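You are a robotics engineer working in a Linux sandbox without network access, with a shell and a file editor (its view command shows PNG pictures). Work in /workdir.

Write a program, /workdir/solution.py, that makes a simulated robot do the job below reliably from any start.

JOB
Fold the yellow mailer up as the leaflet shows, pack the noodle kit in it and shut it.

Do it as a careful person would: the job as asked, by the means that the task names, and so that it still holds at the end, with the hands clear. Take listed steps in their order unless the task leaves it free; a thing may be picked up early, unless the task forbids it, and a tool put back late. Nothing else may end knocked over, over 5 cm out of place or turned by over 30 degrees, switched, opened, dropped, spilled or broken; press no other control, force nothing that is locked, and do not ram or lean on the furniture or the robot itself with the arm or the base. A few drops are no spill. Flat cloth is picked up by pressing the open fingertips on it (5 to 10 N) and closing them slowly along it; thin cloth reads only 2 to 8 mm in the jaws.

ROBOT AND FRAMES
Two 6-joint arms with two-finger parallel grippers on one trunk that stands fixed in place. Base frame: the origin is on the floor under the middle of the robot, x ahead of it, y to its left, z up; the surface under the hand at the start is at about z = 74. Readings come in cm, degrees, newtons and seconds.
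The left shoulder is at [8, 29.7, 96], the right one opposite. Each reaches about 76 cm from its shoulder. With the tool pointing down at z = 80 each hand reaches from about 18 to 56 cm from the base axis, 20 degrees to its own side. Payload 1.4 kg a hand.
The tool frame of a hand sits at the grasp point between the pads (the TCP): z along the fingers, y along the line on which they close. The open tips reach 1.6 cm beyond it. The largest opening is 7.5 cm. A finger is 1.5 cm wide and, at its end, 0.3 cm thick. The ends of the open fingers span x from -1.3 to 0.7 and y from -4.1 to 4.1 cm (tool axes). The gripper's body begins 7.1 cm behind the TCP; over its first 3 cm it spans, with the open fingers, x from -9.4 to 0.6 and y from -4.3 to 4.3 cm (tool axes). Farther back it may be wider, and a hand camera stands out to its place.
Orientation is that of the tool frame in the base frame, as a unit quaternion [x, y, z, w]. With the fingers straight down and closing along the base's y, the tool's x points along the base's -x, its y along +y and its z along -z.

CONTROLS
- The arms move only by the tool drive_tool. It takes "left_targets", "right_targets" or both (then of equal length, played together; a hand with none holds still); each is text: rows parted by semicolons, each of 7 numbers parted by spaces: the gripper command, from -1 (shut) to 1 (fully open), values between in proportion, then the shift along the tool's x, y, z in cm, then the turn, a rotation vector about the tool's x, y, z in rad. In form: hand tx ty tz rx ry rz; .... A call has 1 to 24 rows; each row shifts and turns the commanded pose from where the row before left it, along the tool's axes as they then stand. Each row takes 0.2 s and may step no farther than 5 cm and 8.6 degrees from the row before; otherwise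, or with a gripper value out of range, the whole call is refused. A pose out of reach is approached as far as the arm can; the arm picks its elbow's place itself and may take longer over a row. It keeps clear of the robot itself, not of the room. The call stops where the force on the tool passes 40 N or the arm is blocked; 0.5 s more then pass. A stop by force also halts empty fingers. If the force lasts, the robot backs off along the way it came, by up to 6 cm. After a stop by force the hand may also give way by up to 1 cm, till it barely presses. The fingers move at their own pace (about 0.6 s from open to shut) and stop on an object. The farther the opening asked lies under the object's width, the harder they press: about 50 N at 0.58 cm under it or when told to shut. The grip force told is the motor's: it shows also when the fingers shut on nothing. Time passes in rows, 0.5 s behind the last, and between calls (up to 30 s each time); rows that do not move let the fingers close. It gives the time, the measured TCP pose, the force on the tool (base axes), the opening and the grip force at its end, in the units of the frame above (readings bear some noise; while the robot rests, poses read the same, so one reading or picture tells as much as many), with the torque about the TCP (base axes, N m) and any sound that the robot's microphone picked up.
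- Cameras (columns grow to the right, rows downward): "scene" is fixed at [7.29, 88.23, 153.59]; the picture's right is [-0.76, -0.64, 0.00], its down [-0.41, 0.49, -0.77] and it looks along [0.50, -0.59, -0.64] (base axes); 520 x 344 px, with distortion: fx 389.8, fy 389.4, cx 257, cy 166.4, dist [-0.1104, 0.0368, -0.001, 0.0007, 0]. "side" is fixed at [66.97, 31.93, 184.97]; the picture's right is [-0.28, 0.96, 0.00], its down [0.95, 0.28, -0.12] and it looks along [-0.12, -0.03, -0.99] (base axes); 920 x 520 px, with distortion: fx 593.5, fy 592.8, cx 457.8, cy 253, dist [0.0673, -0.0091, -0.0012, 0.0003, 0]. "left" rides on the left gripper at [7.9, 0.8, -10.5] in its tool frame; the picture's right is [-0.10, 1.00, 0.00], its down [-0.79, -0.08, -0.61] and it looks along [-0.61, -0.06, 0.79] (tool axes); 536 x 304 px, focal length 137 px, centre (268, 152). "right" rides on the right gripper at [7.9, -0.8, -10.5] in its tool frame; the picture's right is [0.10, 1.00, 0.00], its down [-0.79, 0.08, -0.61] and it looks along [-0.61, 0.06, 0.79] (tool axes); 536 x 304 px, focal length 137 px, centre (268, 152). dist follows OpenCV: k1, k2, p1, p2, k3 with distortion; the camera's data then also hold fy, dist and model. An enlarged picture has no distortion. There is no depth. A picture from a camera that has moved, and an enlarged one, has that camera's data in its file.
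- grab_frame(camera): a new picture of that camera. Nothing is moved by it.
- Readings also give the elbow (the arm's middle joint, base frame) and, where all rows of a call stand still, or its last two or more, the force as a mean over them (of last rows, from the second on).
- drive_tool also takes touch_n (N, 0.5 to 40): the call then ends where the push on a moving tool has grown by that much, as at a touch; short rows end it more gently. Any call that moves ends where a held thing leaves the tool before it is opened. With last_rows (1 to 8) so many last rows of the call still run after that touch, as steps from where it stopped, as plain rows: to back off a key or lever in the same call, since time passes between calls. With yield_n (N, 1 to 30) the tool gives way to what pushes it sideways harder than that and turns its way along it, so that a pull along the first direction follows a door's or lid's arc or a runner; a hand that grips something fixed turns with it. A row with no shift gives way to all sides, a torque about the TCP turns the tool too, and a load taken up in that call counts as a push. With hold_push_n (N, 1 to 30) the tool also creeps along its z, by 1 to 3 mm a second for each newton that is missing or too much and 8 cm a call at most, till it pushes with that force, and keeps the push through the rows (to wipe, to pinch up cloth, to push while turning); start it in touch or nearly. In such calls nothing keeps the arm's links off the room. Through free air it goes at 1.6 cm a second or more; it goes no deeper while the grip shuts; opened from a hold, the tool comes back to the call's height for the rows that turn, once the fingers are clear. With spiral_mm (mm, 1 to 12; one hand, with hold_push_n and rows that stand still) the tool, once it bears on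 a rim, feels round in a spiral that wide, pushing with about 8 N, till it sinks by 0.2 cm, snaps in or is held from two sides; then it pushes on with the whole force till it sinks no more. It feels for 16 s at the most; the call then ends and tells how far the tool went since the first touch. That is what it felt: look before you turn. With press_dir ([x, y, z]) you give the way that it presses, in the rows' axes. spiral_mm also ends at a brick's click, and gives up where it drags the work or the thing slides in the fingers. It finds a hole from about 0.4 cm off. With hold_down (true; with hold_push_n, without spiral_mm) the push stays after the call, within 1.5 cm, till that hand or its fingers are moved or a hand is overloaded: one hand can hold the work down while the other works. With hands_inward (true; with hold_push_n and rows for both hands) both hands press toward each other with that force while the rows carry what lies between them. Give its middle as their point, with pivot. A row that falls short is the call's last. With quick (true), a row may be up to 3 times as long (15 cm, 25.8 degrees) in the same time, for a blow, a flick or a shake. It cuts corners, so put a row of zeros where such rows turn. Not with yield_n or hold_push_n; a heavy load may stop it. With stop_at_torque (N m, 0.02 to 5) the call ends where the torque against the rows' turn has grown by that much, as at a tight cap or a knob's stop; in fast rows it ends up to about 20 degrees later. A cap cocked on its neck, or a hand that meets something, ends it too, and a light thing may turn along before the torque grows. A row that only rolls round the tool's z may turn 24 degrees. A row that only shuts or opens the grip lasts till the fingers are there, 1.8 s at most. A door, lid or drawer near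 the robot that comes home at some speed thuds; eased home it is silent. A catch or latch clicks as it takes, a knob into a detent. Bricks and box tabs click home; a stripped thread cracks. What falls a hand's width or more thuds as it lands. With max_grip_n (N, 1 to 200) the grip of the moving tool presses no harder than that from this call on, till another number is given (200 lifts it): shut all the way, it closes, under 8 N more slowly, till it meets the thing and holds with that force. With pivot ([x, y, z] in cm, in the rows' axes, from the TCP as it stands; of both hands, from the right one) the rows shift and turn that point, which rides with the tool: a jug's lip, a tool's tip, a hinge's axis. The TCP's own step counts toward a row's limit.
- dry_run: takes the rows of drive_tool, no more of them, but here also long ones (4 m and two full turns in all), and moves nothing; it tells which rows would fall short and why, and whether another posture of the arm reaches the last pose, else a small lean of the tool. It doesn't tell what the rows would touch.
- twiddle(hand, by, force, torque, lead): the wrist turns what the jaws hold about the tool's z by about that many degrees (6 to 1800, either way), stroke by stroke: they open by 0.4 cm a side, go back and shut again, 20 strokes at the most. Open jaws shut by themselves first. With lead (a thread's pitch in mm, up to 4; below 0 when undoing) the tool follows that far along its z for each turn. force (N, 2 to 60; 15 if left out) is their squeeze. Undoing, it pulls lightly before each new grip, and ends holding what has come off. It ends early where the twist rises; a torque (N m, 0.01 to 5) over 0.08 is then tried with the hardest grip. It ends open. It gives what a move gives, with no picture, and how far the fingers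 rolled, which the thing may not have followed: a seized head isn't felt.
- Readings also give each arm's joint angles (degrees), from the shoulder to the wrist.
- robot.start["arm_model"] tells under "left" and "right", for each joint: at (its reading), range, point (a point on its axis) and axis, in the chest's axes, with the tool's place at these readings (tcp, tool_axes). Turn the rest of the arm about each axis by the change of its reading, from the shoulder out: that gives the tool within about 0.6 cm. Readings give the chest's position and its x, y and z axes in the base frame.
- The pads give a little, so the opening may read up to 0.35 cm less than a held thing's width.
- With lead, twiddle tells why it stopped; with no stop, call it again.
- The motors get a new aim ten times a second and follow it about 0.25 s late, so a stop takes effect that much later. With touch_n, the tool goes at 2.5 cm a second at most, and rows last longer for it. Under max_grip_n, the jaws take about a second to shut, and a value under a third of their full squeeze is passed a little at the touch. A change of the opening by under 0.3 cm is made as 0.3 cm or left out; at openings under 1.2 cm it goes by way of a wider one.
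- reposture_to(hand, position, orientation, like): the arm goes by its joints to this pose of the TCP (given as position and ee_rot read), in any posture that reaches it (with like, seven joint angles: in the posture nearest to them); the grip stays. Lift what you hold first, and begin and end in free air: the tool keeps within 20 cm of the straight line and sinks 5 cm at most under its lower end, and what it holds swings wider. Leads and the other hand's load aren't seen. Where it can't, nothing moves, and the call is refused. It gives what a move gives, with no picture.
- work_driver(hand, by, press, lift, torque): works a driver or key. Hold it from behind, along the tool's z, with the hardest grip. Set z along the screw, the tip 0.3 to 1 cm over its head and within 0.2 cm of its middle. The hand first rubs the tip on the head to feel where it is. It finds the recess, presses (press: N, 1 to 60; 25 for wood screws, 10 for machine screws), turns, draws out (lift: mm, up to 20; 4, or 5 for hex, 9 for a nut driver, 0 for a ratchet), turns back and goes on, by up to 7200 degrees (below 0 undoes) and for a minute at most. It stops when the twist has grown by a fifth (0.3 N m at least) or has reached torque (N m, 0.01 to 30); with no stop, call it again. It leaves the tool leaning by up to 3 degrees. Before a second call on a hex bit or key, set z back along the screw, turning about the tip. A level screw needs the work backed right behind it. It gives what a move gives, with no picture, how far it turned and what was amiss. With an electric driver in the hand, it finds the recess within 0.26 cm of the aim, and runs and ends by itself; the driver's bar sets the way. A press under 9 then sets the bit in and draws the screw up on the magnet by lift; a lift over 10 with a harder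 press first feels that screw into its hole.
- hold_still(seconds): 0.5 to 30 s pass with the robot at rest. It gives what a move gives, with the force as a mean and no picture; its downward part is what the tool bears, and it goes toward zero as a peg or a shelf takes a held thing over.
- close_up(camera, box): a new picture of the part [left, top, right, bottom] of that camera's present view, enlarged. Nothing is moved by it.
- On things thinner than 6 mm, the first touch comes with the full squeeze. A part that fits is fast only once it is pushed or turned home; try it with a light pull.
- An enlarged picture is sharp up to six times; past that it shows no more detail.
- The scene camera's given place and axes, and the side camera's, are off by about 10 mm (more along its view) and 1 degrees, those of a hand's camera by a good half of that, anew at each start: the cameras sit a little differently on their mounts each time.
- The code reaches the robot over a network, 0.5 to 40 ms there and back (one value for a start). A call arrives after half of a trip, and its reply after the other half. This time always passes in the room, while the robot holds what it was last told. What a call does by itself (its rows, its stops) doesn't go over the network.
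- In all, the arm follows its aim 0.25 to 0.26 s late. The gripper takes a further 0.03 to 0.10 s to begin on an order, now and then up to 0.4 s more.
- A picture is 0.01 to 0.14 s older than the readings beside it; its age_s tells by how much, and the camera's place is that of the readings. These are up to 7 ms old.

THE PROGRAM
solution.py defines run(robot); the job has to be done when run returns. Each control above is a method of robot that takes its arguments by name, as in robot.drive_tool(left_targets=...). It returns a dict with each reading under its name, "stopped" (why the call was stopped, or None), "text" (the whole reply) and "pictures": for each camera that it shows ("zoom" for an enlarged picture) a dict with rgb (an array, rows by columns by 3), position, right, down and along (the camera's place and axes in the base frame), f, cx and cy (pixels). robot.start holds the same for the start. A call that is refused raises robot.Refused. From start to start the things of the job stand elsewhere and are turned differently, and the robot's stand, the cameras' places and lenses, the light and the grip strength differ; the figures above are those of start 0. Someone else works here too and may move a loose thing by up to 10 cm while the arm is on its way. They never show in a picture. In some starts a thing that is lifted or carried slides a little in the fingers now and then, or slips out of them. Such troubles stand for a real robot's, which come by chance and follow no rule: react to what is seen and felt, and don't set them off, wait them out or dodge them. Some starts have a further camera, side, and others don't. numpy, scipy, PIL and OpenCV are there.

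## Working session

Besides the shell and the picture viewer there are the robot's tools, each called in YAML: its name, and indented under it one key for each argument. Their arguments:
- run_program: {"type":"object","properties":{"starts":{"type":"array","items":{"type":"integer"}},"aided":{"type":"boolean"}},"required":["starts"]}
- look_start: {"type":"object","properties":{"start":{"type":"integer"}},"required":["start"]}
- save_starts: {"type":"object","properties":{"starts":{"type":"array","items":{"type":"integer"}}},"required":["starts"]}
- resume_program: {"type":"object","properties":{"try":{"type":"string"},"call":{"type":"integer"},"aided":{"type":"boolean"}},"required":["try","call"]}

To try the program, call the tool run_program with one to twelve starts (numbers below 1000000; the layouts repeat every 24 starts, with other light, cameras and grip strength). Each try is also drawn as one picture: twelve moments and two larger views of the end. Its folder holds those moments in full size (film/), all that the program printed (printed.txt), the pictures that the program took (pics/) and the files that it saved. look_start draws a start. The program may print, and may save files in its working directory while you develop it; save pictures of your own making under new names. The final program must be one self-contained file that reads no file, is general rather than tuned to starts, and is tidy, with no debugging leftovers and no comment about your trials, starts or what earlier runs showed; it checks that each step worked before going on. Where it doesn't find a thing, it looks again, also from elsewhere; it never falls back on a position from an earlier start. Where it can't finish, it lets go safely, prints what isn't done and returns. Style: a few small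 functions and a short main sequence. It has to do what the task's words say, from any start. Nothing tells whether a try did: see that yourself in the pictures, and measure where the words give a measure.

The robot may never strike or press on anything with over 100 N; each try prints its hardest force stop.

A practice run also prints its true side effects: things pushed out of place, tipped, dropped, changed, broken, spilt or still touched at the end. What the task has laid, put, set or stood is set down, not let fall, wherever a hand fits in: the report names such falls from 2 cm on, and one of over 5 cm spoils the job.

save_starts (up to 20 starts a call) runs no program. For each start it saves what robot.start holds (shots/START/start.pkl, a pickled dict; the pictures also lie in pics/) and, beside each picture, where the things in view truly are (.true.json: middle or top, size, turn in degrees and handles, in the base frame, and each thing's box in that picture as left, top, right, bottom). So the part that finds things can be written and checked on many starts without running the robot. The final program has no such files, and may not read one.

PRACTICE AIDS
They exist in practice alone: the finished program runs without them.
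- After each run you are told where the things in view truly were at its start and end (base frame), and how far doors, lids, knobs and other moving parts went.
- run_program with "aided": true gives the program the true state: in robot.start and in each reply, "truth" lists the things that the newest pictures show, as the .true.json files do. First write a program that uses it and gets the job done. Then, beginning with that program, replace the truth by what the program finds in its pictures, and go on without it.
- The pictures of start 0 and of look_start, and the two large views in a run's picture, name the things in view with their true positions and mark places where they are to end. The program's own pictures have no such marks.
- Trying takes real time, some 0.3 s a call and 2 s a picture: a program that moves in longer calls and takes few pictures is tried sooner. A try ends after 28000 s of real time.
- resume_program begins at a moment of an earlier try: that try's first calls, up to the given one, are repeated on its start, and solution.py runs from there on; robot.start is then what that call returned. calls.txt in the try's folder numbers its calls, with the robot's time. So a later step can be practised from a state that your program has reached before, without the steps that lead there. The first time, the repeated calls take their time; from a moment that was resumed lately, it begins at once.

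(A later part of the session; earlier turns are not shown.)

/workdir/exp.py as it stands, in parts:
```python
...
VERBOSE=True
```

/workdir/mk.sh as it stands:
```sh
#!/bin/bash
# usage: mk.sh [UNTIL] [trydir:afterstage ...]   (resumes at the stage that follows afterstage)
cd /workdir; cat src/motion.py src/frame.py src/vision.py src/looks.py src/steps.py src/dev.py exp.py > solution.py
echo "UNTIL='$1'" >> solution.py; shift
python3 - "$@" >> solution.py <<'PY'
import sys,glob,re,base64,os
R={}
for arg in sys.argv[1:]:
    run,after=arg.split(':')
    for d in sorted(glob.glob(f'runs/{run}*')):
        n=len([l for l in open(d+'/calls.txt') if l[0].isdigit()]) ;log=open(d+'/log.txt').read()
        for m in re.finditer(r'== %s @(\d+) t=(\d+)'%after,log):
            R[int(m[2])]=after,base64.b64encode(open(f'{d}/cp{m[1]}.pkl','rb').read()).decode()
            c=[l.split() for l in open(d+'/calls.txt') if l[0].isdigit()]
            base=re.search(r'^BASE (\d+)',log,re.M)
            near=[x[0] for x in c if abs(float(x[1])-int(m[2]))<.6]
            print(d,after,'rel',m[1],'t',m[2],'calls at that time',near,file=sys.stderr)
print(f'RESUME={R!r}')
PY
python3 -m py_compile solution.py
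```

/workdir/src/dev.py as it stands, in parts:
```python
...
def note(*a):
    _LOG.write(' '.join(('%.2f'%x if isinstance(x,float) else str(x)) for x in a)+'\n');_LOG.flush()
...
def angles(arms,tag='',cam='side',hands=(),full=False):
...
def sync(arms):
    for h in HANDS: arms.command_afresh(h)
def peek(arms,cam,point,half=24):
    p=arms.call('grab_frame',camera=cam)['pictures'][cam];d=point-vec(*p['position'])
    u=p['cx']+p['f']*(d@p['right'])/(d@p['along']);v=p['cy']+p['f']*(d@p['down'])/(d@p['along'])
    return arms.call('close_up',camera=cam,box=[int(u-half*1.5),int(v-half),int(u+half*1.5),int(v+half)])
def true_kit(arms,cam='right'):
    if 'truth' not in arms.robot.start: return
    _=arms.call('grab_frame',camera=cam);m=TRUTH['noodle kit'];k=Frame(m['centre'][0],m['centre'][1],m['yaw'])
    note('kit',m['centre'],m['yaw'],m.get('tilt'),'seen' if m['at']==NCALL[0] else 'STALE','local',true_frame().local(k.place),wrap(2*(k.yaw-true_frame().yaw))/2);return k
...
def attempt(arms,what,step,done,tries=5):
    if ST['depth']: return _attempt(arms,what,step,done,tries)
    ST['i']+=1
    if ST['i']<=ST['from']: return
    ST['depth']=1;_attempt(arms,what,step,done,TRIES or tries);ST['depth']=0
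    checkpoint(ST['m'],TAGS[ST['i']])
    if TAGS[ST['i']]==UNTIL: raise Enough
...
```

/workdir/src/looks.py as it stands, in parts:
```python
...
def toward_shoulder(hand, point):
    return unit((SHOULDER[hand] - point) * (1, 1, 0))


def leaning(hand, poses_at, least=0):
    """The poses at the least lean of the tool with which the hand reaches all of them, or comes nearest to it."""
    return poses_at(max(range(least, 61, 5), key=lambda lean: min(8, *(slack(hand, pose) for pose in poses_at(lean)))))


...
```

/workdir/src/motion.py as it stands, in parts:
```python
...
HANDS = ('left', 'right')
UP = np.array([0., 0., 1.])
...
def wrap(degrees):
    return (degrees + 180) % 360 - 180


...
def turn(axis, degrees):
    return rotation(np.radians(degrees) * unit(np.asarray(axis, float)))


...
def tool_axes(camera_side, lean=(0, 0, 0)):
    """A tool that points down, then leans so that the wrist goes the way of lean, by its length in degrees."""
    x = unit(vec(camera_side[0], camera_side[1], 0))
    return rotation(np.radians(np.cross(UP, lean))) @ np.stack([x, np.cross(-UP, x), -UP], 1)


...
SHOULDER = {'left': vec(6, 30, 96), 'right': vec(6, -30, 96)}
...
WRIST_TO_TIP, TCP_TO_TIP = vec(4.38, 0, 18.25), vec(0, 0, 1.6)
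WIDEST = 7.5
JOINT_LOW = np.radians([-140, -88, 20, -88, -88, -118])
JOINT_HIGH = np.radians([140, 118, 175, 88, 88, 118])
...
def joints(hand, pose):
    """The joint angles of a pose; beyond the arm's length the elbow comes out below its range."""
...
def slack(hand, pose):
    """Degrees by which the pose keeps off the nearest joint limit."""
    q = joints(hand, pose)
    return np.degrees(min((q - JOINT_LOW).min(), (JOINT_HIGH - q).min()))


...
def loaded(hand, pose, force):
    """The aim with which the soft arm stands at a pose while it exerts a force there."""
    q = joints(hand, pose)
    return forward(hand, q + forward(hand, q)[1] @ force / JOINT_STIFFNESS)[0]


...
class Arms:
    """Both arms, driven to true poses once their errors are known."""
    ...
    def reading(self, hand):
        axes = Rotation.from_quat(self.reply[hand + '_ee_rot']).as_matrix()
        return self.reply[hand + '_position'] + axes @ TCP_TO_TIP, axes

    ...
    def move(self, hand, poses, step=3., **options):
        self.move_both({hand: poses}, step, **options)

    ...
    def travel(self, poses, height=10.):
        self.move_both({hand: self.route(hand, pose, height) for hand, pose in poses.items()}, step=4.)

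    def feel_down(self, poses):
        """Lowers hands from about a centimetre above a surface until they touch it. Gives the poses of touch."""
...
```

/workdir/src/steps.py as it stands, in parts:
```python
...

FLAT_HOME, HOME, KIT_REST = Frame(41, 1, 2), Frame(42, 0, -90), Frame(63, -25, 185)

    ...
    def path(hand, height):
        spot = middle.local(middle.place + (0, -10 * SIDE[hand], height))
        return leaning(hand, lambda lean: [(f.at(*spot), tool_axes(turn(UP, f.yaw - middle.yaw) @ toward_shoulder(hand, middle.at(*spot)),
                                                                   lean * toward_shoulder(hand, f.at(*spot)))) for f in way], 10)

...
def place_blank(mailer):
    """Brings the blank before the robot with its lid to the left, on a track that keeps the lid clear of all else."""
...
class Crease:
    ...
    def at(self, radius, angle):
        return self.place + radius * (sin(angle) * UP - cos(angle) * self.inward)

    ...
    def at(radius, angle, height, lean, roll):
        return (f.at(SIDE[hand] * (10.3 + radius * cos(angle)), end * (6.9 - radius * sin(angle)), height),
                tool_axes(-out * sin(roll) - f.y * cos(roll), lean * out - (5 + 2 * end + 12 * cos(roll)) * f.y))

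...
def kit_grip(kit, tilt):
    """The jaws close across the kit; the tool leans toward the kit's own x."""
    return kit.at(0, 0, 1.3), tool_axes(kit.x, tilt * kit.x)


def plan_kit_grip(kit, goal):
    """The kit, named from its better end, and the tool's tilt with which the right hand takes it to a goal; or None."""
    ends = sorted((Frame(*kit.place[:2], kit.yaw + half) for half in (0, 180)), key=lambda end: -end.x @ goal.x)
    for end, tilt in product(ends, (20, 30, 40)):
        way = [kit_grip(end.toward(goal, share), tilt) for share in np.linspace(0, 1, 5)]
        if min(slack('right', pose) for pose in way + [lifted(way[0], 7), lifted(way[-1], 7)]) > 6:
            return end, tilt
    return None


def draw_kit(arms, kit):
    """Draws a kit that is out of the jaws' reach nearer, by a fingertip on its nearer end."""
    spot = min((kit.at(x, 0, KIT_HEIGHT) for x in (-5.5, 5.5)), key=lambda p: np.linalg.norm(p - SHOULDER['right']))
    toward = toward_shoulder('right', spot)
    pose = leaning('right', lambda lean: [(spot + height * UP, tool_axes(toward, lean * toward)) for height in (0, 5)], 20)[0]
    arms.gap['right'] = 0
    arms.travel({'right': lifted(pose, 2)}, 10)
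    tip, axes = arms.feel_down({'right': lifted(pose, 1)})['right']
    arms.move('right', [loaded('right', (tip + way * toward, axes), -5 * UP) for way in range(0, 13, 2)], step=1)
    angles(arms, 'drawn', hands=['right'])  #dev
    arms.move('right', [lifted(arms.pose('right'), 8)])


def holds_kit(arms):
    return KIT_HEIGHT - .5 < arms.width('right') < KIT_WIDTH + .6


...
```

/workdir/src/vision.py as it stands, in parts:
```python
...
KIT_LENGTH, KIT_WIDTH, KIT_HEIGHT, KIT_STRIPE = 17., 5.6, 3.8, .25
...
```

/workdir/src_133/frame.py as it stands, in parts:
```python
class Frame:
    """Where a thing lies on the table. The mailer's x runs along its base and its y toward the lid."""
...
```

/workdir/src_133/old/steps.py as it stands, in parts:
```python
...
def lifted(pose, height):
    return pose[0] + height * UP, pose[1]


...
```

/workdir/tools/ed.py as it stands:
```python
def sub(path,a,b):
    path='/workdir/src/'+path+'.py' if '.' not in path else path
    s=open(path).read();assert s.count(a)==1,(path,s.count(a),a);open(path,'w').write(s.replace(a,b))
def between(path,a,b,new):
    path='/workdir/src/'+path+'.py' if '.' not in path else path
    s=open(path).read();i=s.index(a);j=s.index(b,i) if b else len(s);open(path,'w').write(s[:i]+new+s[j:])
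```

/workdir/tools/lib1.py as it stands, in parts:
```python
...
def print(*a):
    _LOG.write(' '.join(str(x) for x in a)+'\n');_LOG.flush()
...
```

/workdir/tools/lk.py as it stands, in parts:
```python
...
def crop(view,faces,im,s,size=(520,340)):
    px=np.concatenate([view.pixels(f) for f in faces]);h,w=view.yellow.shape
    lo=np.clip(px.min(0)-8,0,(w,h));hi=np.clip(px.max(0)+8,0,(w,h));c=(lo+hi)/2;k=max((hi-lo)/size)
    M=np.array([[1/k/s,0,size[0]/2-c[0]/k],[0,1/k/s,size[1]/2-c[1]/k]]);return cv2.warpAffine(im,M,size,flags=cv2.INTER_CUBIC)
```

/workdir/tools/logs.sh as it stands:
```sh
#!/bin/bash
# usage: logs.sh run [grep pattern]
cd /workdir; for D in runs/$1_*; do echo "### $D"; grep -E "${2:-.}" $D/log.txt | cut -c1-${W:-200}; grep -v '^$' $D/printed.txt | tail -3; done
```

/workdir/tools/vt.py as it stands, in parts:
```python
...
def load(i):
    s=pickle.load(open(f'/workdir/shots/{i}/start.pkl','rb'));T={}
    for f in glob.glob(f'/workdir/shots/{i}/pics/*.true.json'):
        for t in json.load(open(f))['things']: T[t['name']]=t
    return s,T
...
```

```bash
cd /workdir && W=170 tools/logs.sh 137
```

```text
### runs/137_start7
#7 LOOK 1.07 (42.1 0.2 -89) err(0.1 0.1 -0.3) ba=83/84 fr=87/87 LBea=-12/-13 RBea=-13/-13?
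#11 push: M(42.0 0.1 -89 0) LBea=-13 ba=84 fr=87  | r(20.2 -11.2 3.4) lag(0.1 0.2 0.2) F(0 -0 -0)
#13 push:  | r(16.2 -11.3 2.3) lag(0.1 0.1 0.1) F(0 -0 1)
#15 push: RBea=-13  | r(13.7 -10.4 2.4) lag(0.2 0.2 0.0) F(-0 -1 1)
#17 push:  | r(13.9 -8.4 2.4) lag(0.2 0.1 0.0) F(-1 -1 -0)
#19 push: RFea=14  | r(14.1 -6.4 2.4) lag(0.3 0.2 0.0) F(1 -2 1)
#21 push: RFea=47  | r(13.2 -4.5 2.4) lag(0.2 0.3 -0.0) F(1 -1 0)
#23 push: RFea=80  | r(11.5 -3.2 2.4) lag(0.1 0.3 0.0) F(0 -1 1)
#25 push: RFea=111  | r(9.4 -2.8 2.3) lag(0.1 0.1 0.1) F(1 -0 1)
#27 push: RFea=133  | r(8.0 -3.4 2.1) lag(0.1 0.1 0.2) F(1 1 0)
#29 push: M(41.9 0.1 -90 0) RFea=150  | r(6.8 -4.1 1.7) lag(-0.2 -0.4 0.2) F(6 4 2)
#31 ear:  | r(6.7 -4.2 1.7) lag(-0.1 -0.4 0.2) F(4 3 0)
#35 push: RFea=89  | r(19.0 11.2 3.4) lag(0.2 0.1 0.2) F(1 -1 1)
#37 push:  | r(15.8 11.9 1.9) lag(0.2 0.0 -0.3) F(2 -2 4)
#39 push:  | r(13.8 11.3 1.7) lag(0.2 -0.0 -0.2) F(2 2 4)
#41 push: RBea=-4  | r(14.5 9.2 1.5) lag(0.3 -0.2 -0.0) F(-1 3 1) w0.02
#43 push: RBea=19 ba=86  | r(14.6 6.3 1.3) lag(0.3 0.1 0.3) F(-0 2 -1)
#45 push: M(41.9 0.1 -90 1) RBea=45  | r(13.6 4.4 1.9) lag(0.0 0.0 0.4) F(0 2 -1)
#47 push: M(41.9 0.1 -90 0) RBea=69 ba=80  | r(12.3 3.5 2.2) lag(0.1 -0.0 0.4) F(1 1 -1)
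#49 push: RBea=91  | r(10.7 3.1 2.5) lag(0.2 0.0 0.1) F(1 1 -1)
#51 push: RBea=110  | r(9.4 3.0 2.2) lag(0.1 0.1 0.2) F(1 -1 0)
#53 push: RBea=130  | r(7.9 3.3 2.0) lag(0.2 0.2 0.3) F(0 -0 -1)
#55 push: RBea=157 ba=75  | r(6.4 4.8 1.8) lag(0.2 0.2 0.1) F(2 -1 0)
#57 ear:  | r(6.3 4.9 1.8) lag(0.2 0.2 0.1) F(0 -1 -0)
#64 LOOK 0.88 (41.9 0.3 -90) err(0.0 0.2 0.1) ba=75/75? RBea=85/94 RFea=85/89
== right ears @64 t=581
```

```bash
cd /workdir && cat > /tmp/t3.py <<'E'
exec(open('/workdir/tools/vt.py').read())
exec(open('src/looks.py').read());exec(open('src/steps.py').read())
for rest in [Frame(63,-25,185),Frame(67,-25,185),Frame(68,-24,185),Frame(68,-25,200)]:
    print(rest.place,rest.yaw,[(t,round(min(slack('right',kit_grip(rest,t)),slack('right',lifted(kit_grip(rest,t),7))))) for t in(20,25,30,35,40)],plan_kit_grip(rest,Frame(41,-23,-90))[1])
KR=Frame(67,-25,185)
for i in range(20):
    s,T=load(i);k=T['noodle kit'];m=T['yellow mailer'];kit=Frame(*k['centre'][:2],k['yaw']);p=plan_kit_grip(kit,KR)
    print(i,k['centre'][:2],k['yaw'],'| mailer',m['centre'][:2],m['yaw'],'|',p and (round(wrap(p[0].yaw)),p[1]), 'dist %.0f'%np.linalg.norm((kit.place-SHOULDER['right'])[:2]),[ (n,t['centre']) for n,t in T.items() if 'mailer' not in n and 'kit' not in n])
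E
python3 /tmp/t3.py
```

```text
[ 63. -25.  74.] 185 [(20, -6), (25, 25), (30, 40), (35, 52), (40, 61)] 30
[ 67. -25.  74.] 185 [(20, -6), (25, -6), (30, 7), (35, 30), (40, 43)] 30
[ 68. -24.  74.] 185 [(20, -6), (25, -6), (30, -6), (35, 21), (40, 37)] 40
[ 68. -25.  74.] 200 [(20, -6), (25, -6), (30, -6), (35, 18), (40, 35)] 40
0 [71.5, -6.4] 150.0 | mailer [39.9, 20.8] -85.0 | None dist 70 []
1 [54.0, -11.8] -44.0 | mailer [51.2, 14.7] 30.0 | (136, 30) dist 51 []
2 [48.4, -11.9] -155.0 | mailer [46.1, 30.6] 26.0 | (-155, 30) dist 46 []
3 [38.3, 3.0] -150.0 | mailer [38.8, 31.9] -113.0 | (-150, 30) dist 46 []
4 [34.3, -27.0] 46.0 | mailer [47.4, 7.8] 137.0 | (-134, 30) dist 28 []
5 [55.2, -10.6] 151.0 | mailer [47.0, 17.9] -79.0 | (151, 30) dist 53 []
6 [40.1, -17.8] 86.0 | mailer [43.7, 12.8] -121.0 | (-94, 30) dist 36 []
7 [55.8, -16.2] -62.0 | mailer [45.9, 27.1] -62.0 | (118, 30) dist 52 []
8 [46.7, -17.4] 162.0 | mailer [46.5, 18.0] -129.0 | (162, 30) dist 43 []
9 [43.6, -23.1] 57.0 | mailer [35.9, 21.6] -93.0 | (-123, 30) dist 38 []
10 [67.0, -23.2] 130.0 | mailer [37.1, 2.7] -106.0 | None dist 61 []
11 [50.0, -8.9] 174.0 | mailer [44.4, 31.5] -133.0 | (174, 30) dist 49 []
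12 [46.6, -10.5] 66.0 | mailer [47.0, 31.4] 19.0 | (-114, 30) dist 45 []
13 [43.0, -21.6] -56.0 | mailer [43.5, 24.5] 21.0 | (124, 30) dist 38 []
14 [44.3, -13.4] -52.0 | mailer [46.1, 30.4] -142.0 | (128, 30) dist 42 []
15 [50.4, 0.4] 103.0 | mailer [38.1, 33.1] -91.0 | (-77, 30) dist 54 []
16 [43.7, -33.7] 136.0 | mailer [40.9, 16.6] -71.0 | (136, 30) dist 38 []
17 [39.2, -22.9] 86.0 | mailer [37.7, 4.2] -75.0 | (-94, 30) dist 34 []
18 [53.3, -15.8] -18.0 | mailer [41.1, 21.1] -108.0 | (162, 30) dist 49 []
19 [64.4, -8.4] 161.0 | mailer [42.7, 20.5] -60.0 | (161, 40) dist 62 []
```

```bash
cd /workdir && python3 - <<'E'
import sys;sys.path.insert(0,'tools')
from ed import *
sub('steps','Frame(63, -25, 185)','Frame(67, -25, 185)')
sub('steps','product(ends, (20, 30, 40))','product(ends, (25, 35, 40))')
between('steps','def draw_kit','def holds_kit','''def draw_kit(arms, kit):
    """Draws a kit that is out of the jaws' reach nearer, by a fingertip on the far side of its nearer end."""
    toward = toward_shoulder('right', kit.place)
    spot = kit.at(6 * np.sign(kit.x @ toward), -1.8 * kit.y @ toward, KIT_HEIGHT)
    pose = leaning('right', lambda lean: [(spot + height * UP, tool_axes(np.cross(UP, toward), lean * toward)) for height in (0, 3)], 30)[0]
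    arms.gap['right'] = 0
    arms.travel({'right': lifted(pose, 2)}, 8)
    tip, axes = arms.feel_down({'right': lifted(pose, 1)})['right']
    angles(arms, 'touch', hands=['right']);true_kit(arms)  #dev
    for way in range(0, 11, 2):  #dev
        arms.move('right', [loaded('right', (tip + way * toward, axes), -7 * UP)], step=1);angles(arms, 'draw', hands=['right']);true_kit(arms)  #dev
    # arms.move('right', [loaded('right', (tip + way * toward, axes), -7 * UP) for way in range(0, 11, 2)], step=1)
    arms.move('right', [arms.pose('right'), lifted(arms.pose('right'), 8)])


''')
sub('dev','''    return r
Arms.call''','''    for h in HANDS:
        if control=='drive_tool' and h+'_targets' in k:
            q=np.array(r[h+'_joint angles']);mine=np.degrees(joints(h,self.reading(h)))
            if abs(abs(q[3])-abs(mine[2]-QOFF))>25 or VERBOSE=='q': note('  !posture #%d'%NCALL[0],h,q,mine.round())
    return r
QOFF=0
Arms.call''')
E
python3 - <<'E'
exec(open('/workdir/tools/vt.py').read())
s,T=load(0)
for h in HANDS:
    A=Rotation.from_quat(s[h+'_ee_rot']).as_matrix();print(s[h+'_joint angles'],np.degrees(joints(h,(s[h+'_position']+A@TCP_TO_TIP,A))))
    print([j['range'] for j in s['arm_model'][h]['joints']] if 'joints' in s['arm_model'][h] else s['arm_model'][h])
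E
```

```text
[9.6, 4.8, 0.0, 106.1, 68.9, 90.1, 9.4] [ -9.59   4.69 106.17  68.93  -0.15  -9.37]
{'at': [9.57, 4.8, 0.0, 106.12, 68.92, 90.12, 9.36], 'range': [[-148.0, 173.0], [-88.0, 118.0], [0.0, 0.0], [2.0, 175.0], [-88.0, 88.0], [2.0, 178.0], [-118.0, 118.0]], 'point': [[6.0, 30.0, -4.09], [7.97, 29.67, 0.0], [7.97, 29.67, 0.0], [10.15, 29.3, 26.31], [34.83, 25.14, 23.16], [38.75, 24.48, 15.77], [34.86, 25.14, 12.23]], 'axis': [[0.0, 0.0, -1.0], [0.1662, 0.9861, 0.0], [0.0, 0.0, 0.0], [0.1662, 0.9861, 0.0], [0.1662, 0.9861, 0.0], [0.9861, -0.1662, 0.0028], [-0.0031, -0.0016, 1.0]], 'slides': [False, False, False, False, False, False, False], 'tcp': [30.5, 25.18, -0.88], 'tool_axes': [[-1.0, 0.0036, -0.0031], [0.0036, 1.0, 0.0016], [0.0031, 0.0016, -1.0]]}
[47.8, 24.6, 0.0, 81.1, 74.7, 89.8, 47.5] [47.84 24.5  81.15 74.66 -0.18 47.49]
{'at': [47.79, 24.55, 0.0, 81.1, 74.65, 89.8, 47.49], 'range': [[-148.0, 173.0], [-88.0, 118.0], [0.0, 0.0], [2.0, 175.0], [-88.0, 88.0], [2.0, 178.0], [-118.0, 118.0]], 'point': [[6.0, -30.0, -4.09], [7.34, -28.52, 0.0], [7.34, -28.52, 0.0], [14.71, -20.39, 24.01], [31.65, -1.72, 23.18], [34.28, 1.18, 15.76], [31.6, -1.75, 12.25]], 'axis': [[0.0, 0.0, 1.0], [-0.7407, 0.6718, 0.0], [0.0, 0.0, 0.0], [-0.7407, 0.6718, 0.0], [-0.7407, 0.6718, 0.0], [-0.6718, -0.7407, 0.0053], [-0.0062, -0.0016, -1.0]], 'slides': [False, False, False, False, False, False, False], 'tcp': [27.12, -1.8, -0.82], 'tool_axes': [[-1.0, -0.0052, 0.0062], [-0.0052, 1.0, -0.0016], [-0.0062, -0.0016, -1.0]]}
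```

```bash
cd /workdir && python3 - <<'E'
import sys;sys.path.insert(0,'tools')
from ed import *
sub('dev',"if abs(abs(q[3])-abs(mine[2]-QOFF))>25 or VERBOSE=='q':","if abs(q[3]-mine[2])>6 or q[3]<19 or VERBOSE=='q':")
E
cat > exp.py <<'E'
TRIES=2
VERBOSE='q'
def experiment(m):
    attempt(m.arms, 'the noodle kit is in the way', partial(set_kit_aside, m.arms), partial(kit_is_aside, m.arms))
    place_blank(m)
E
./mk.sh 'raise' '136_start0:calibrated'
```

```text
runs/136_start0 calibrated rel 58 t 116 calls at that time ['57', '58']
```

resume_program:
  try: "136_start0"
  call: 58
  aided: true

```text
start 0: the program ran to its end; ended at 321 s after 129 calls; force stops 3, the hardest at 42 N; side effects: none; picture: runs/138_start0/film.png
truly, at the start (base frame, cm): yellow mailer middle [39.9, 20.8, 74.1], turned -85.0 degrees; noodle kit middle [71.5, -6.4, 75.9], turned 150.0 degrees; yellow mailer inside top [40.2, 20.8, 74.2], turned -85.0 degrees; yellow mailer front wall middle [30.2, 20.0, 74.1], turned to 0.0 degrees (shut 90.0, open 0.0); yellow mailer left front ear middle [29.2, 33.3, 74.1], turned to -0.0 degrees (shut 90.0, open 0.0); yellow mailer right front ear middle [31.4, 6.7, 74.1], turned to -0.0 degrees (shut 90.0, open 0.0); yellow mailer left outer wall middle [38.7, 34.4, 74.1], turned to 0.0 degrees (shut 90.0, open 0.0); yellow mailer right inner wall middle [41.5, 0.5, 74.1], turned to 0.0 degrees (shut 90.0, open 0.0); yellow mailer left wall top middle [38.5, 37.7, 74.1], turned to 0.0 degrees (shut 90.0, open 0.0); yellow mailer right wall top middle [41.2, 3.8, 74.1], turned to 0.0 degrees (shut 90.0, open 0.0); yellow mailer right outer wall middle [41.0, 7.1, 74.1], turned to 0.0 degrees (shut 90.0, open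 0.0); yellow mailer left inner wall middle [38.2, 41.0, 74.1], turned to 0.0 degrees (shut 90.0, open 0.0); yellow mailer back wall middle [49.5, 21.6, 74.1], turned to -0.0 degrees (shut 90.0, open 0.0); yellow mailer left back ear middle [48.3, 34.8, 74.1], turned to 0.0 degrees (shut 90.0, open 0.0); yellow mailer right back ear middle [50.5, 8.3, 74.1], turned to 0.0 degrees (shut 90.0, open 0.0); yellow mailer lid middle [59.1, 22.4, 74.1], turned to 0.0 degrees (shut 90.0, open 0.0)
truly, at the end (base frame, cm): yellow mailer middle [39.8, 19.1, 74.1], turned -85.0 degrees; noodle kit middle [65.8, -23.8, 76.8], turned -175.0 degrees; yellow mailer inside top [40.2, 19.1, 74.2], turned -85.0 degrees; yellow mailer left outer wall middle [38.6, 32.7, 74.1], turned to 0.1 degrees (shut 90.0, open 0.0); yellow mailer right outer wall middle [40.9, 5.4, 74.1], turned to 0.1 degrees (shut 90.0, open 0.0); yellow mailer right wall top middle [41.2, 2.1, 74.1], turned to 0.9 degrees (shut 90.0, open 0.0); yellow mailer front wall middle [30.1, 18.2, 74.1], turned to 0.0 degrees (shut 90.0, open 0.0); yellow mailer left wall top middle [38.4, 36.0, 74.1], turned to 0.0 degrees (shut 90.0, open 0.0); yellow mailer left front ear middle [29.2, 31.5, 74.1], turned to 0.0 degrees (shut 90.0, open 0.0); yellow mailer right inner wall middle [41.5, -1.2, 74.2], turned to 0.2 degrees (shut 90.0, open 0.0); yellow mailer right back ear middle [50.4, 6.6, 74.1], turned to 0.0 degrees (shut 90.0, open 0.0); yellow mailer back wall middle [49.5, 19.9, 74.1], turned to 0.0 degrees (shut 90.0, open 0.0); yellow mailer left back ear middle [48.2, 33.1, 74.1], turned to 0.0 degrees (shut 90.0, open 0.0); yellow mailer right front ear middle [31.4, 5.0, 74.1], turned to 0.1 degrees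 (shut 90.0, open 0.0); yellow mailer left inner wall middle [38.1, 39.3, 74.1], turned to -0.0 degrees (shut 90.0, open 0.0); yellow mailer right lid wing middle [60.3, 8.6, 74.1], turned to 0.1 degrees (shut 90.0, open 0.0)
truly, parts that move: yellow mailer front wall turns from 90 (shut) to 0 (open) degrees: 0 at the start, 0 to 0 on the way, 0 at the end; yellow mailer left front ear turns from 90 (shut) to 0 (open) degrees: -0 at the start, -0 to -0 on the way, 0 at the end; yellow mailer right front ear turns from 90 (shut) to 0 (open) degrees: -0 at the start, -0 to 0.1 on the way, 0.1 at the end; yellow mailer left outer wall turns from 90 (shut) to 0 (open) degrees: 0 at the start, 0 to 0.1 on the way, 0.1 at the end; yellow mailer right inner wall turns from 90 (shut) to 0 (open) degrees: 0 at the start, 0 to 0.2 on the way, 0.2 at the end; yellow mailer left wall top turns from 90 (shut) to 0 (open) degrees: 0 at the start, 0 to 0 on the way, 0 at the end; yellow mailer right wall top turns from 90 (shut) to 0 (open) degrees: 0 at the start, 0 to 1.1 on the way, 0.9 at the end; yellow mailer right outer wall turns from 90 (shut) to 0 (open) degrees: 0 at the start, 0 to 0.1 on the way, 0.1 at the end
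The job is not finished; a hand met something: stopped in row 10 (right hand): the force on the tool passed its limit at 40 N (the readings are from after the stop); the commanded pose is now the measured one.
```

```bash
cd /workdir && W=170 tools/logs.sh 138 | grep -v "posture.*left" | head -70
```

```text
### runs/138_start0
  !posture #3 right [ 2.2 32.   0.  88.4 64.5 66.2 11.1] [  2.  32.  88.  65. -24.  11.]
  !posture #4 right [ 16.7  38.2   0.   63.4  74.4  81.8 -42.4] [ 17.  38.  63.  74.  -8. -42.]
  !posture #6 right [21.3 37.7  0.  64.4 73.3 97.8 40.3] [21. 38. 64. 73.  8. 40.]
  !posture #8 right [ 18.1  64.4   0.   28.4  58.7  81.8 -39.4] [ 18.  64.  29.  59.  -8. -40.]
  !posture #10 right [21.6 62.9  0.  31.  56.9 97.7 38.6] [22. 63. 31. 57.  8. 39.]
#11 KIT [70.5 -7.5 75.9] 153 fit [-0.6  0.7  0.   0.  -3. ] score 2136/4679 err [-1.  -1.1  0. ] 3 tilt 0
  !posture #12 right [ 28.1  80.7   0.   15.7  52.2  95.5 -77.2] [ 28.  79.  19.  51.   5. -77.]
  !posture #13 right [ 28.4  82.9   0.   17.8  50.5  95.8 -82.1] [ 28.  83.  18.  50.   6. -82.]
  !posture #14 right [ 28.5  81.3   0.   23.4  46.7  95.6 -82.2] [ 28.  81.  24.  46.   6. -82.]
  !posture #15 right [ 28.5  80.7   0.   23.9  45.   95.6 -82.2] [ 28.  81.  24.  45.   6. -82.]
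  !posture #16 right [ 28.5  81.8   0.   23.2  45.2  95.6 -82.2] [ 28.  81.  24.  45.   6. -82.]
  !posture #17 right [ 28.4  81.5   0.   24.2  44.6  95.6 -82.2] [ 28.  81.  25.  44.   6. -82.]
  !posture #18 right [ 28.5  80.1   0.   26.2  41.5  95.8 -82.2] [ 29.  80.  27.  41.   6. -82.]
#19 touch: M(39.9 20.8 -85 0)  | r(26.4 24.2 5.0) lag(0.2 -0.6 -1.4) F(2 -2 4)
kit [71.7, -6.3, 75.9] 149.00 0 seen local [29.77 29.32  0.  ] 54.00
  !posture #21 right [ 28.6  81.    0.   24.2  47.2  94.7 -81.9] [ 29.  80.  25.  47.   5. -82.]
#22 draw:  | r(26.7 22.7 3.8) lag(0.2 -0.6 -0.9) F(1 -2 4)
kit [71.7, -6.3, 75.9] 149.00 0 seen local [29.77 29.32  0.  ] 54.00
  !posture #24 right [ 28.8  68.6   0.   46.4  28.7  96.9 -82.2] [ 29.  69.  47.  29.   7. -82.]
#25 draw:  | r(26.6 23.8 7.5) lag(0.8 -3.6 -4.4) F(0 -5 17)
kit [70.6, -6.8, 76.4] 152.00 12 seen local [30.17 28.18  0.  ] 57.00
  !posture #27 right [ 29.2  63.    0.   60.3  23.2  97.6 -82.4] [ 29.  63.  60.  23.   8. -82.]
#28 draw:  | r(27.6 21.0 5.7) lag(0.3 -2.8 -2.5) F(1 4 4)
kit [68.4, -10.4, 76.8] 148.00 90 seen local [33.57 25.67  0.  ] 53.00
  !posture #30 right [ 29.5  58.6   0.   70.7  24.4  95.2 -81.1] [ 29.  59.  71.  24.   5. -81.]
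#31 draw:  | r(28.5 16.4 2.9) lag(-0.1 -0.1 0.3) F(-0 0 -0)
kit [68.4, -10.4, 76.8] 148.00 90 seen local [33.57 25.67  0.  ] 53.00
  !posture #33 right [ 30.   54.3   0.   79.   21.4  95.1 -80.6] [ 30.  54.  79.  22.   5. -81.]
#34 draw:  | r(29.0 14.1 2.8) lag(-0.1 0.3 0.4) F(1 1 -1)
kit [68.4, -10.4, 76.8] 148.00 90 seen local [33.57 25.67  0.  ] 53.00
  !posture #36 right [ 30.3  50.3   0.   86.2  17.9  95.1 -80.3] [ 30.  50.  86.  18.   5. -80.]
#37 draw:  | r(29.4 12.4 3.1) lag(0.0 0.0 0.2) F(-1 2 -0)
kit [68.4, -10.4, 76.8] 148.00 90 seen local [33.57 25.67  0.  ] 53.00
  !posture #39 right [ 30.3  42.8   0.   80.1  31.6  95.1 -80.4] [ 30.  43.  80.  32.   5. -80.]
  !posture #40 right [ 16.7  64.2   0.   20.3  81.9  82.  -41.5] [ 17.  64.  21.  82.  -8. -41.]
  !posture #42 right [20.7 64.1  0.  19.1 81.2 98.  39.5] [21. 65. 17. 82.  8. 40.]
#43 KIT [ 62.7 -14.7  75.9] 149 fit [-3.1 -1.8  0.   0.   5. ] score -17/5007 err [-5.7 -4.3 -0.9] 1 tilt 90
  !posture #46 right [ 12.7  61.6   0.   24.3  78.8  82.  -40.5] [ 13.  61.  25.  78.  -8. -40.]
  !posture #48 right [16.7 63.6  0.  20.4 81.4 98.  39.8] [17. 63. 21. 81.  8. 40.]
  !posture #50 right [ 15.1  66.6   0.   19.9  68.1  81.9 -39.8] [ 15.  66.  22.  67.  -8. -40.]
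  !posture #52 right [18.6 64.3  0.  23.9 65.6 98.1 39. ] [19. 64. 24. 65.  8. 39.]
#53 KIT [71.1 -9.6 75.9] 145 fit [  2.    0.8   0.    0.  -11.1] score 2041/4186 err [ 2.7  0.8 -0.9] -3 tilt 90
  !posture #54 right [ 26.8  80.7   0.   17.3  51.1  95.9 -77.5] [ 27.  80.  18.  51.   6. -78.]
  !posture #55 right [ 27.1  81.7   0.   19.6  46.8  95.7 -82. ] [ 27.  82.  20.  47.   6. -82.]
  !posture #56 right [ 27.2  83.1   0.   18.8  45.3  95.7 -82.5] [ 27.  83.  19.  45.   6. -82.]
  !posture #57 right [ 27.2  84.    0.   18.3  45.5  95.7 -82.5] [ 27.  84.  19.  45.   6. -83.]
  !posture #58 right [ 27.2  82.9   0.   21.4  43.2  95.7 -82.6] [ 27.  82.  22.  43.   6. -83.]
  !posture #59 right [ 27.2  82.6   0.   22.   42.8  95.7 -82.6] [ 27.  82.  23.  42.   6. -83.]
  !posture #60 right [ 27.2  82.8   0.   22.6  41.8  95.7 -82.7] [ 27.  83.  23.  42.   6. -83.]
  !posture #61 right [ 27.1  82.9   0.   23.2  40.6  95.7 -82.9] [ 27.  82.  24.  40.   6. -83.]
  !posture #62 right [ 27.2  81.5   0.   25.5  38.   95.7 -83.1] [ 27.  81.  26.  38.   6. -83.]
#63 touch:  | r(27.5 25.7 4.8) lag(0.5 -1.0 -1.7) F(-0 -4 6)
kit [68.2, -10.6, 76.8] 149.00 89 seen local [33.75 25.46  0.  ] 54.00
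  !posture #65 right [ 27.   80.1   0.   26.7  41.7  94.9 -82.7] [ 27.  80.  27.  42.   5. -83.]
#66 draw:  | r(27.9 24.5 4.5) lag(0.3 -1.3 -1.7) F(0 -0 4)
kit [67.6, -10.9, 76.8] 152.00 90 seen local [33.99 24.83  0.  ] 57.00
  !posture #68 right [ 27.4  72.    0.   40.5  33.2  96.1 -82.4] [ 27.  72.  40.  33.   6. -82.]
#69 draw:  | r(27.9 24.3 6.4) lag(0.8 -3.0 -3.7) F(-0 -3 13)
kit [66.3, -11.6, 76.8] 154.00 88 seen local [34.58 23.48  0.  ] 59.00
  !#71 stopped in row 3 (right hand): the force on the tool passed its limit at 40 N (the readings are from after the stop); the commanded pose is now the measured one
  !posture #71 right [ 27.8  68.3   0.   50.6  27.7  96.3 -82.2] [ 28.  68.  51.  28.   6. -82.]
  trouble in the noodle kit is in the way a hand met something: stopped in row 3 (right hand): the force on the tool passed its limit at 40 N (the readings are from after
  !posture #72 right [ 28.3  50.    0.   65.9  31.7  96.3 -81.8] [ 28.  50.  66.  32.   6. -82.]
  !posture #73 right [  2.9  65.5   0.   20.1  78.   82.7 -40.6] [  3.  65.  21.  77.  -7. -41.]
  !posture #75 right [ 6.7 66.   0.  16.7 77.6 98.2 39.6] [ 7. 67. 14. 79.  8. 40.]
#76 KIT [ 60.1 -15.9  75.9] -171 fit [-2.9 -4.5  0.   0.  20.9] score 644/5617 err [-4.7 -1.  -0.9] 13 tilt 90
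  !posture #79 right [ 12.7  65.1   0.   17.9  83.4  82.8 -38.2] [ 13.  64.  20.  82.  -7. -38.]
  !posture #81 right [16.5 64.7  0.  17.8 82.4 98.2 40. ] [17. 63. 20. 81.  8. 40.]
  !posture #83 right [ 13.2  65.8   0.   19.5  75.9  82.1 -40. ] [ 13.  65.  21.  75.  -8. -40.]
```

```bash
cd /workdir && ls runs/138_start0/pics | grep png | head -24 | tr '\n' ' '; python3 - <<'E'
from PIL import Image
import glob
P='runs/138_start0/pics/'
f=sorted(glob.glob(P+'*side.png'))[:4];g=[x for x in sorted(glob.glob(P+'*right.png')) if x>f[0]][:4]
M=Image.new('RGB',(1600,620))
for i,(a,b) in enumerate(zip(f,g)):
    M.paste(Image.open(a).crop((100,150,340,400)).resize((400,380),Image.LANCZOS),(400*i,0));M.paste(Image.open(b).resize((400,227)),(400*i,385))
M.save('v/a.png')
E
```

```text
074_right.png 075_scene.png 076_left.png 080_right.png 082_right.png 085_right.png 087_right.png 096_side.png 097_right.png 099_side.png 100_right.png 102_side.png 103_right.png 106_side.png 107_right.png 109_side.png 110_right.png 112_side.png 113_right.png 115_side.png 116_right.png 119_right.png 122_right.png 123_scene.png 
```

View /workdir/v/a.png

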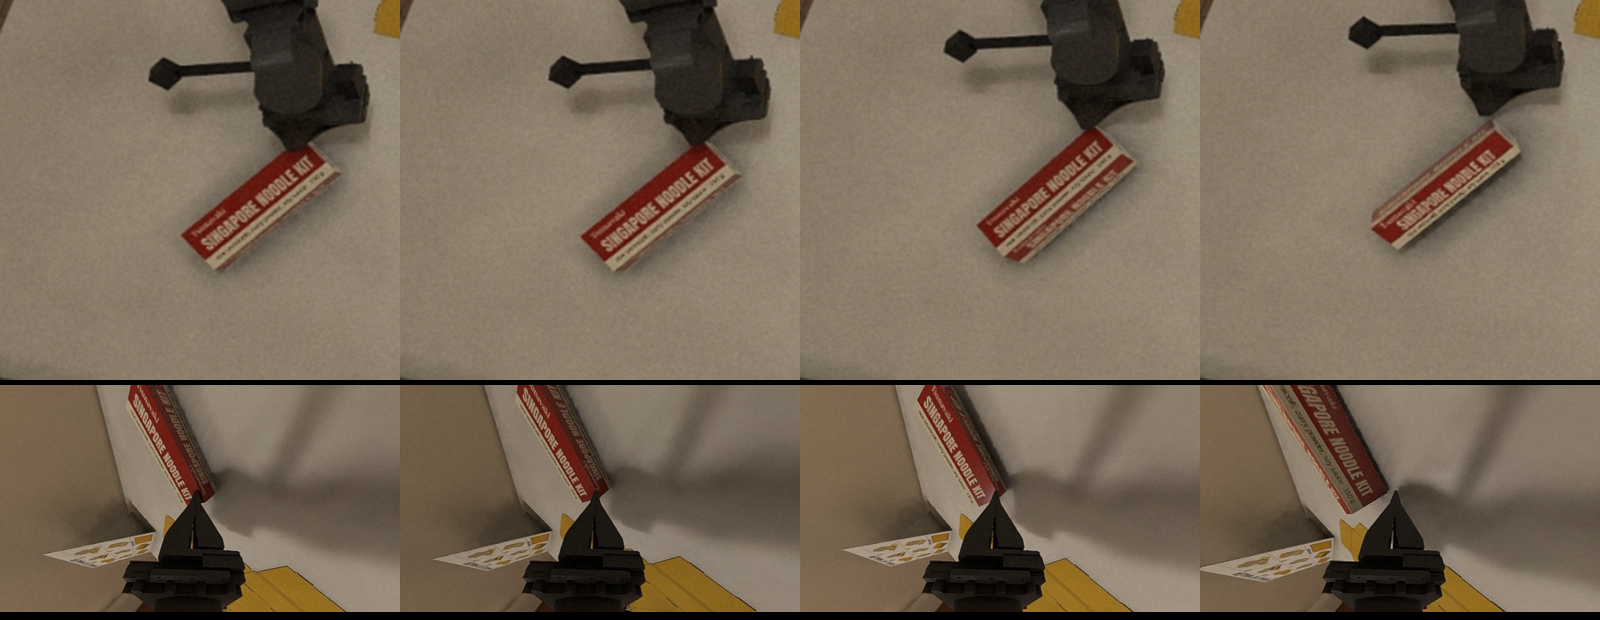

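```bash
cd /workdir && python3 - <<'E'
import sys;sys.path.insert(0,'tools')
from ed import *
sub('motion','[-140, -88, 20, -88','[-140, -88, 33, -88')
sub('steps','kit.at(6 * np.sign(kit.x @ toward), -1.8 * kit.y @ toward','kit.at(4.5 * np.sign(kit.x @ toward), -1.8 * kit.y @ toward')
sub('dev','q[3]<19','q[3]<30')
E
python3 /tmp/t3.py | cut -c1-100 | grep -E "^\[|None|40\)"
cat > exp.py <<'E'
TRIES=2
def experiment(m):
    attempt(m.arms, 'the noodle kit is in the way', partial(set_kit_aside, m.arms), partial(kit_is_aside, m.arms))
    place_blank(m)
E
./mk.sh 'raise' '136_start0:calibrated'
```

```text
[ 63. -25.  74.] 185 [(20, -19), (25, 12), (30, 27), (35, 39), (40, 48)] 25
[ 67. -25.  74.] 185 [(20, -19), (25, -19), (30, -6), (35, 17), (40, 30)] 35
[ 68. -24.  74.] 185 [(20, -19), (25, -19), (30, -19), (35, 8), (40, 24)] 35
[ 68. -25.  74.] 200 [(20, -19), (25, -19), (30, -19), (35, 5), (40, 22)] 40
0 [71.5, -6.4] 150.0 | mailer [39.9, 20.8] -85.0 | None dist 70 []
10 [67.0, -23.2] 130.0 | mailer [37.1, 2.7] -106.0 | None dist 61 []
19 [64.4, -8.4] 161.0 | mailer [42.7, 20.5] -60.0 | None dist 62 []runs/136_start0 calibrated rel 58 t 116 calls at that time ['57', '58']
```

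resume_program:
  try: "136_start0"
  call: 58
  aided: true

```text
start 0: the program ran to its end; ended at 345 s after 165 calls; force stops 0; side effects: none; picture: runs/139_start0/film.png
truly, at the start (base frame, cm): yellow mailer middle [39.9, 20.8, 74.1], turned -85.0 degrees; noodle kit middle [71.5, -6.4, 75.9], turned 150.0 degrees; yellow mailer inside top [40.2, 20.8, 74.2], turned -85.0 degrees; yellow mailer front wall middle [30.2, 20.0, 74.1], turned to 0.0 degrees (shut 90.0, open 0.0); yellow mailer left front ear middle [29.2, 33.3, 74.1], turned to -0.0 degrees (shut 90.0, open 0.0); yellow mailer right front ear middle [31.4, 6.7, 74.1], turned to -0.0 degrees (shut 90.0, open 0.0); yellow mailer left outer wall middle [38.7, 34.4, 74.1], turned to 0.0 degrees (shut 90.0, open 0.0); yellow mailer right inner wall middle [41.5, 0.5, 74.1], turned to 0.0 degrees (shut 90.0, open 0.0); yellow mailer left wall top middle [38.5, 37.7, 74.1], turned to 0.0 degrees (shut 90.0, open 0.0); yellow mailer right wall top middle [41.2, 3.8, 74.1], turned to 0.0 degrees (shut 90.0, open 0.0); yellow mailer right outer wall middle [41.0, 7.1, 74.1], turned to 0.0 degrees (shut 90.0, open 0.0); yellow mailer left inner wall middle [38.2, 41.0, 74.1], turned to 0.0 degrees (shut 90.0, open 0.0); yellow mailer back wall middle [49.5, 21.6, 74.1], turned to -0.0 degrees (shut 90.0, open 0.0); yellow mailer left back ear middle [48.3, 34.8, 74.1], turned to 0.0 degrees (shut 90.0, open 0.0); yellow mailer right back ear middle [50.5, 8.3, 74.1], turned to 0.0 degrees (shut 90.0, open 0.0); yellow mailer lid middle [59.1, 22.4, 74.1], turned to 0.0 degrees (shut 90.0, open 0.0)
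truly, at the end (base frame, cm): yellow mailer middle [41.1, 0.6, 74.1], turned -2.0 degrees; noodle kit middle [66.5, -25.1, 75.9], turned -177.0 degrees; yellow mailer inside top [41.1, 1.0, 74.2], turned -2.0 degrees; yellow mailer lid middle [41.8, 19.8, 74.1], turned to 0.1 degrees (shut 90.0, open 0.0); yellow mailer tuck flap middle [42.2, 29.1, 74.1], turned to 0.0 degrees (shut 90.0, open 0.0); yellow mailer right lid wing middle [54.0, 19.6, 74.1], turned to 0.3 degrees (shut 90.0, open 0.0); yellow mailer back wall middle [41.5, 10.3, 74.1], turned to -0.0 degrees (shut 90.0, open 0.0); yellow mailer left lid wing middle [29.8, 20.6, 74.1], turned to 0.2 degrees (shut 90.0, open 0.0); yellow mailer front wall middle [40.7, -9.1, 74.1], turned to 0.0 degrees (shut 90.0, open 0.0); yellow mailer right front ear middle [54.0, -9.5, 74.1], turned to 0.3 degrees (shut 90.0, open 0.0); yellow mailer right back ear middle [54.7, 9.6, 74.1], turned to 0.3 degrees (shut 90.0, open 0.0); yellow mailer left back ear middle [28.2, 10.7, 74.1], turned to 0.1 degrees (shut 90.0, open 0.0); yellow mailer left front ear middle [27.4, -8.4, 74.1], turned to 0.1 degrees (shut 90.0, open 0.0); yellow mailer right outer wall middle [54.7, 0.0, 74.1], turned to 0.0 degrees (shut 90.0, open 0.0); yellow mailer right wall top middle [58.1, -0.1, 74.1], turned to 0.1 degrees (shut 90.0, open 0.0); yellow mailer right inner wall middle [61.4, -0.3, 74.1], turned to -0.1 degrees (shut 90.0, open 0.0)
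truly, parts that move: yellow mailer front wall turns from 90 (shut) to 0 (open) degrees: 0 at the start, 0 to 0.3 on the way, 0 at the end; yellow mailer left front ear turns from 90 (shut) to 0 (open) degrees: -0 at the start, -0 to 0.1 on the way, 0.1 at the end; yellow mailer right front ear turns from 90 (shut) to 0 (open) degrees: -0 at the start, -0 to 0.3 on the way, 0.3 at the end; yellow mailer left outer wall turns from 90 (shut) to 0 (open) degrees: 0 at the start, 0 to 0.1 on the way, 0 at the end; yellow mailer right inner wall turns from 90 (shut) to 0 (open) degrees: 0 at the start, -0.1 to 0 on the way, -0.1 at the end; yellow mailer left wall top turns from 90 (shut) to 0 (open) degrees: 0 at the start, 0 to 0 on the way, 0 at the end; yellow mailer right wall top turns from 90 (shut) to 0 (open) degrees: 0 at the start, 0 to 0.4 on the way, 0.1 at the end; yellow mailer right outer wall turns from 90 (shut) to 0 (open) degrees: 0 at the start, 0 to 0.2 on the way, 0 at the end
```

```bash
cd /workdir && W=170 tools/logs.sh 139 | head -70
```

```text
### runs/139_start0
#11 KIT [72.  -6.1 75.9] 149 fit [-1.4 -1.3  0.   0.  -6.6] score 3597/4310 err [0.5 0.3 0. ] -1 tilt 0
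#24 touch: M(39.9 20.8 -85 0)  | r(25.5 27.7 3.7) lag(0.3 -1.0 -1.6) F(0 -1 5)
kit [71.5, -6.4, 75.9] 149.00 0 seen local [29.85 29.11  0.  ] 54.00
#27 draw:  | r(25.7 27.1 3.6) lag(0.5 -2.0 -2.5) F(-0 2 6)
kit [71.5, -6.4, 75.9] 149.00 0 seen local [29.85 29.11  0.  ] 54.00
#30 draw:  | r(25.7 26.6 5.9) lag(1.0 -3.4 -4.7) F(-0 1 8)
kit [71.4, -6.4, 75.9] 150.00 0 seen local [29.84 29.01  0.  ] 55.00
#33 draw:  | r(26.9 23.2 3.7) lag(0.3 -1.9 -2.3) F(1 -0 6)
kit [71.3, -6.4, 75.9] 150.00 0 seen local [29.83 28.91  0.  ] 55.00
#36 draw:  | r(27.4 21.1 3.7) lag(0.3 -1.7 -2.3) F(-1 2 5)
kit [70.8, -6.5, 75.9] 151.00 0 seen local [29.89 28.4   0.  ] 56.00
#39 draw:  | r(28.3 17.8 1.9) lag(-0.1 -0.4 -0.4) F(0 2 -1)
kit [70.8, -6.5, 75.9] 151.00 0 seen local [29.89 28.4   0.  ] 56.00
#42 draw:  | r(28.9 15.5 1.2) lag(-0.1 0.0 0.3) F(-0 2 -2)
kit [70.8, -6.5, 75.9] 151.00 0 seen local [29.89 28.4   0.  ] 56.00
#48 KIT [70.8 -6.2 75.9] 151 fit [-0.5 -1.2  0.   0.  -5.1] score 2322/2915 err [-0.   0.3  0. ] 0 tilt 0
#52 KIT [71.2 -6.2 75.9] 152 fit [-0.4 -0.9  0.   0.  -3.9] score 3691/4596 err [0.4 0.3 0. ] 1 tilt 0
#63 touch:  | r(26.1 26.1 3.7) lag(0.0 -0.3 -1.0) F(1 -2 4)
kit [71.0, -6.4, 75.9] 151.00 0 seen local [29.81 28.61  0.  ] 56.00
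#66 draw:  | r(26.1 25.9 3.7) lag(0.3 -1.8 -2.2) F(-1 3 5)
kit [71.1, -6.3, 75.9] 151.00 0 seen local [29.72 28.72  0.  ] 56.00
#69 draw:  | r(26.6 24.3 3.6) lag(0.4 -2.0 -2.1) F(0 0 4)
kit [70.0, -6.8, 75.9] 152.00 0 seen local [30.12 27.58  0.  ] 57.00
#72 draw:  | r(27.1 22.4 3.7) lag(0.4 -2.1 -2.1) F(-1 4 4)
kit [68.4, -7.3, 75.9] 154.00 0 seen local [30.48 25.94  0.  ] 59.00
#75 draw:  | r(27.5 20.6 3.7) lag(0.5 -2.2 -2.0) F(-1 4 4)
kit [66.7, -7.7, 75.9] 155.00 0 seen local [30.73 24.21  0.  ] 60.00
#78 draw:  | r(28.1 18.5 3.7) lag(0.4 -2.0 -1.9) F(-1 3 4)
kit [64.8, -8.3, 75.9] 157.00 0 seen local [31.16 22.27  0.  ] 62.00
#81 draw:  | r(28.6 16.6 3.7) lag(0.4 -2.0 -1.8) F(-1 4 4)
kit [63.1, -8.9, 75.9] 158.00 0 seen local [31.61 20.52  0.  ] 63.00
#87 KIT [63.2 -8.8 75.9] 159 fit [ 0.4 -1.5  0.   0.   2.7] score 3668/4313 err [0.1 0.1 0. ] 1 tilt 0
#90 kit gripped:  | r(31.7 20.6 1.3) lag(-0.2 0.1 0.1) F(-1 2 1) w5.62
#96 KIT [ 66.9 -25.1  75.9] 4 fit [-0.1  0.7  0.   0.   3.8] score 3375/4560 err [ 0.4 -0.   0. ] 1 tilt 0
== aside @96 t=233
#100 LOOK 0.97 (39.6 21.0 274) err(-0.3 0.2 -0.6)
drag to [41.  1.] -86
touch 0.11 0.34
#112 dragged: M(40.9 4.8 -82 0)  | l(-6.2 0.6 0.1) lag(2.6 1.4 -0.4) F(-6 -3 12) | r(14.1 -2.0 0.2) lag(-0.4 -0.3 -0.3) F(1 0 3)
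#117 LOOK 0.98 (40.6 4.9 277) err(-0.3 0.1 -0.6)
drag to [41.  1.] -38
touch 0.14 0.13
#128 dragged: M(40.3 0.9 -54 0)  | l(-9.0 2.6 0.2) lag(-2.8 -1.4 -0.5) F(5 1 7) | r(10.2 -1.8 -0.0) lag(0.5 2.2 -0.5) F(-2 -5 10)
#133 LOOK 0.97 (40.1 1.1 306) err(-0.2 0.2 0.4)
drag to [41.  1.] -9
touch 0.21 0.14
#144 dragged: M(40.9 0.7 -13 0)  | l(-5.7 8.3 0.2) lag(-2.7 0.3 -0.4) F(4 0 10) | r(6.0 -7.6 0.1) lag(0.8 1.0 -0.5) F(-1 -0 10)
#149 LOOK 0.98 (40.6 1.0 346) err(-0.3 0.3 -0.8)
drag to [41.  1.] 5
touch 0.21 0.10
#160 dragged: M(41.1 0.6 -2 0)  | l(-2.1 10.0 0.2) lag(-3.5 0.8 -0.4) F(6 -0 10) | r(2.2 -9.5 0.1) lag(1.8 1.1 -0.5) F(-1 0 10)
#165 LOOK 0.93 (40.7 0.8 357) err(-0.4 0.2 -0.8)
```

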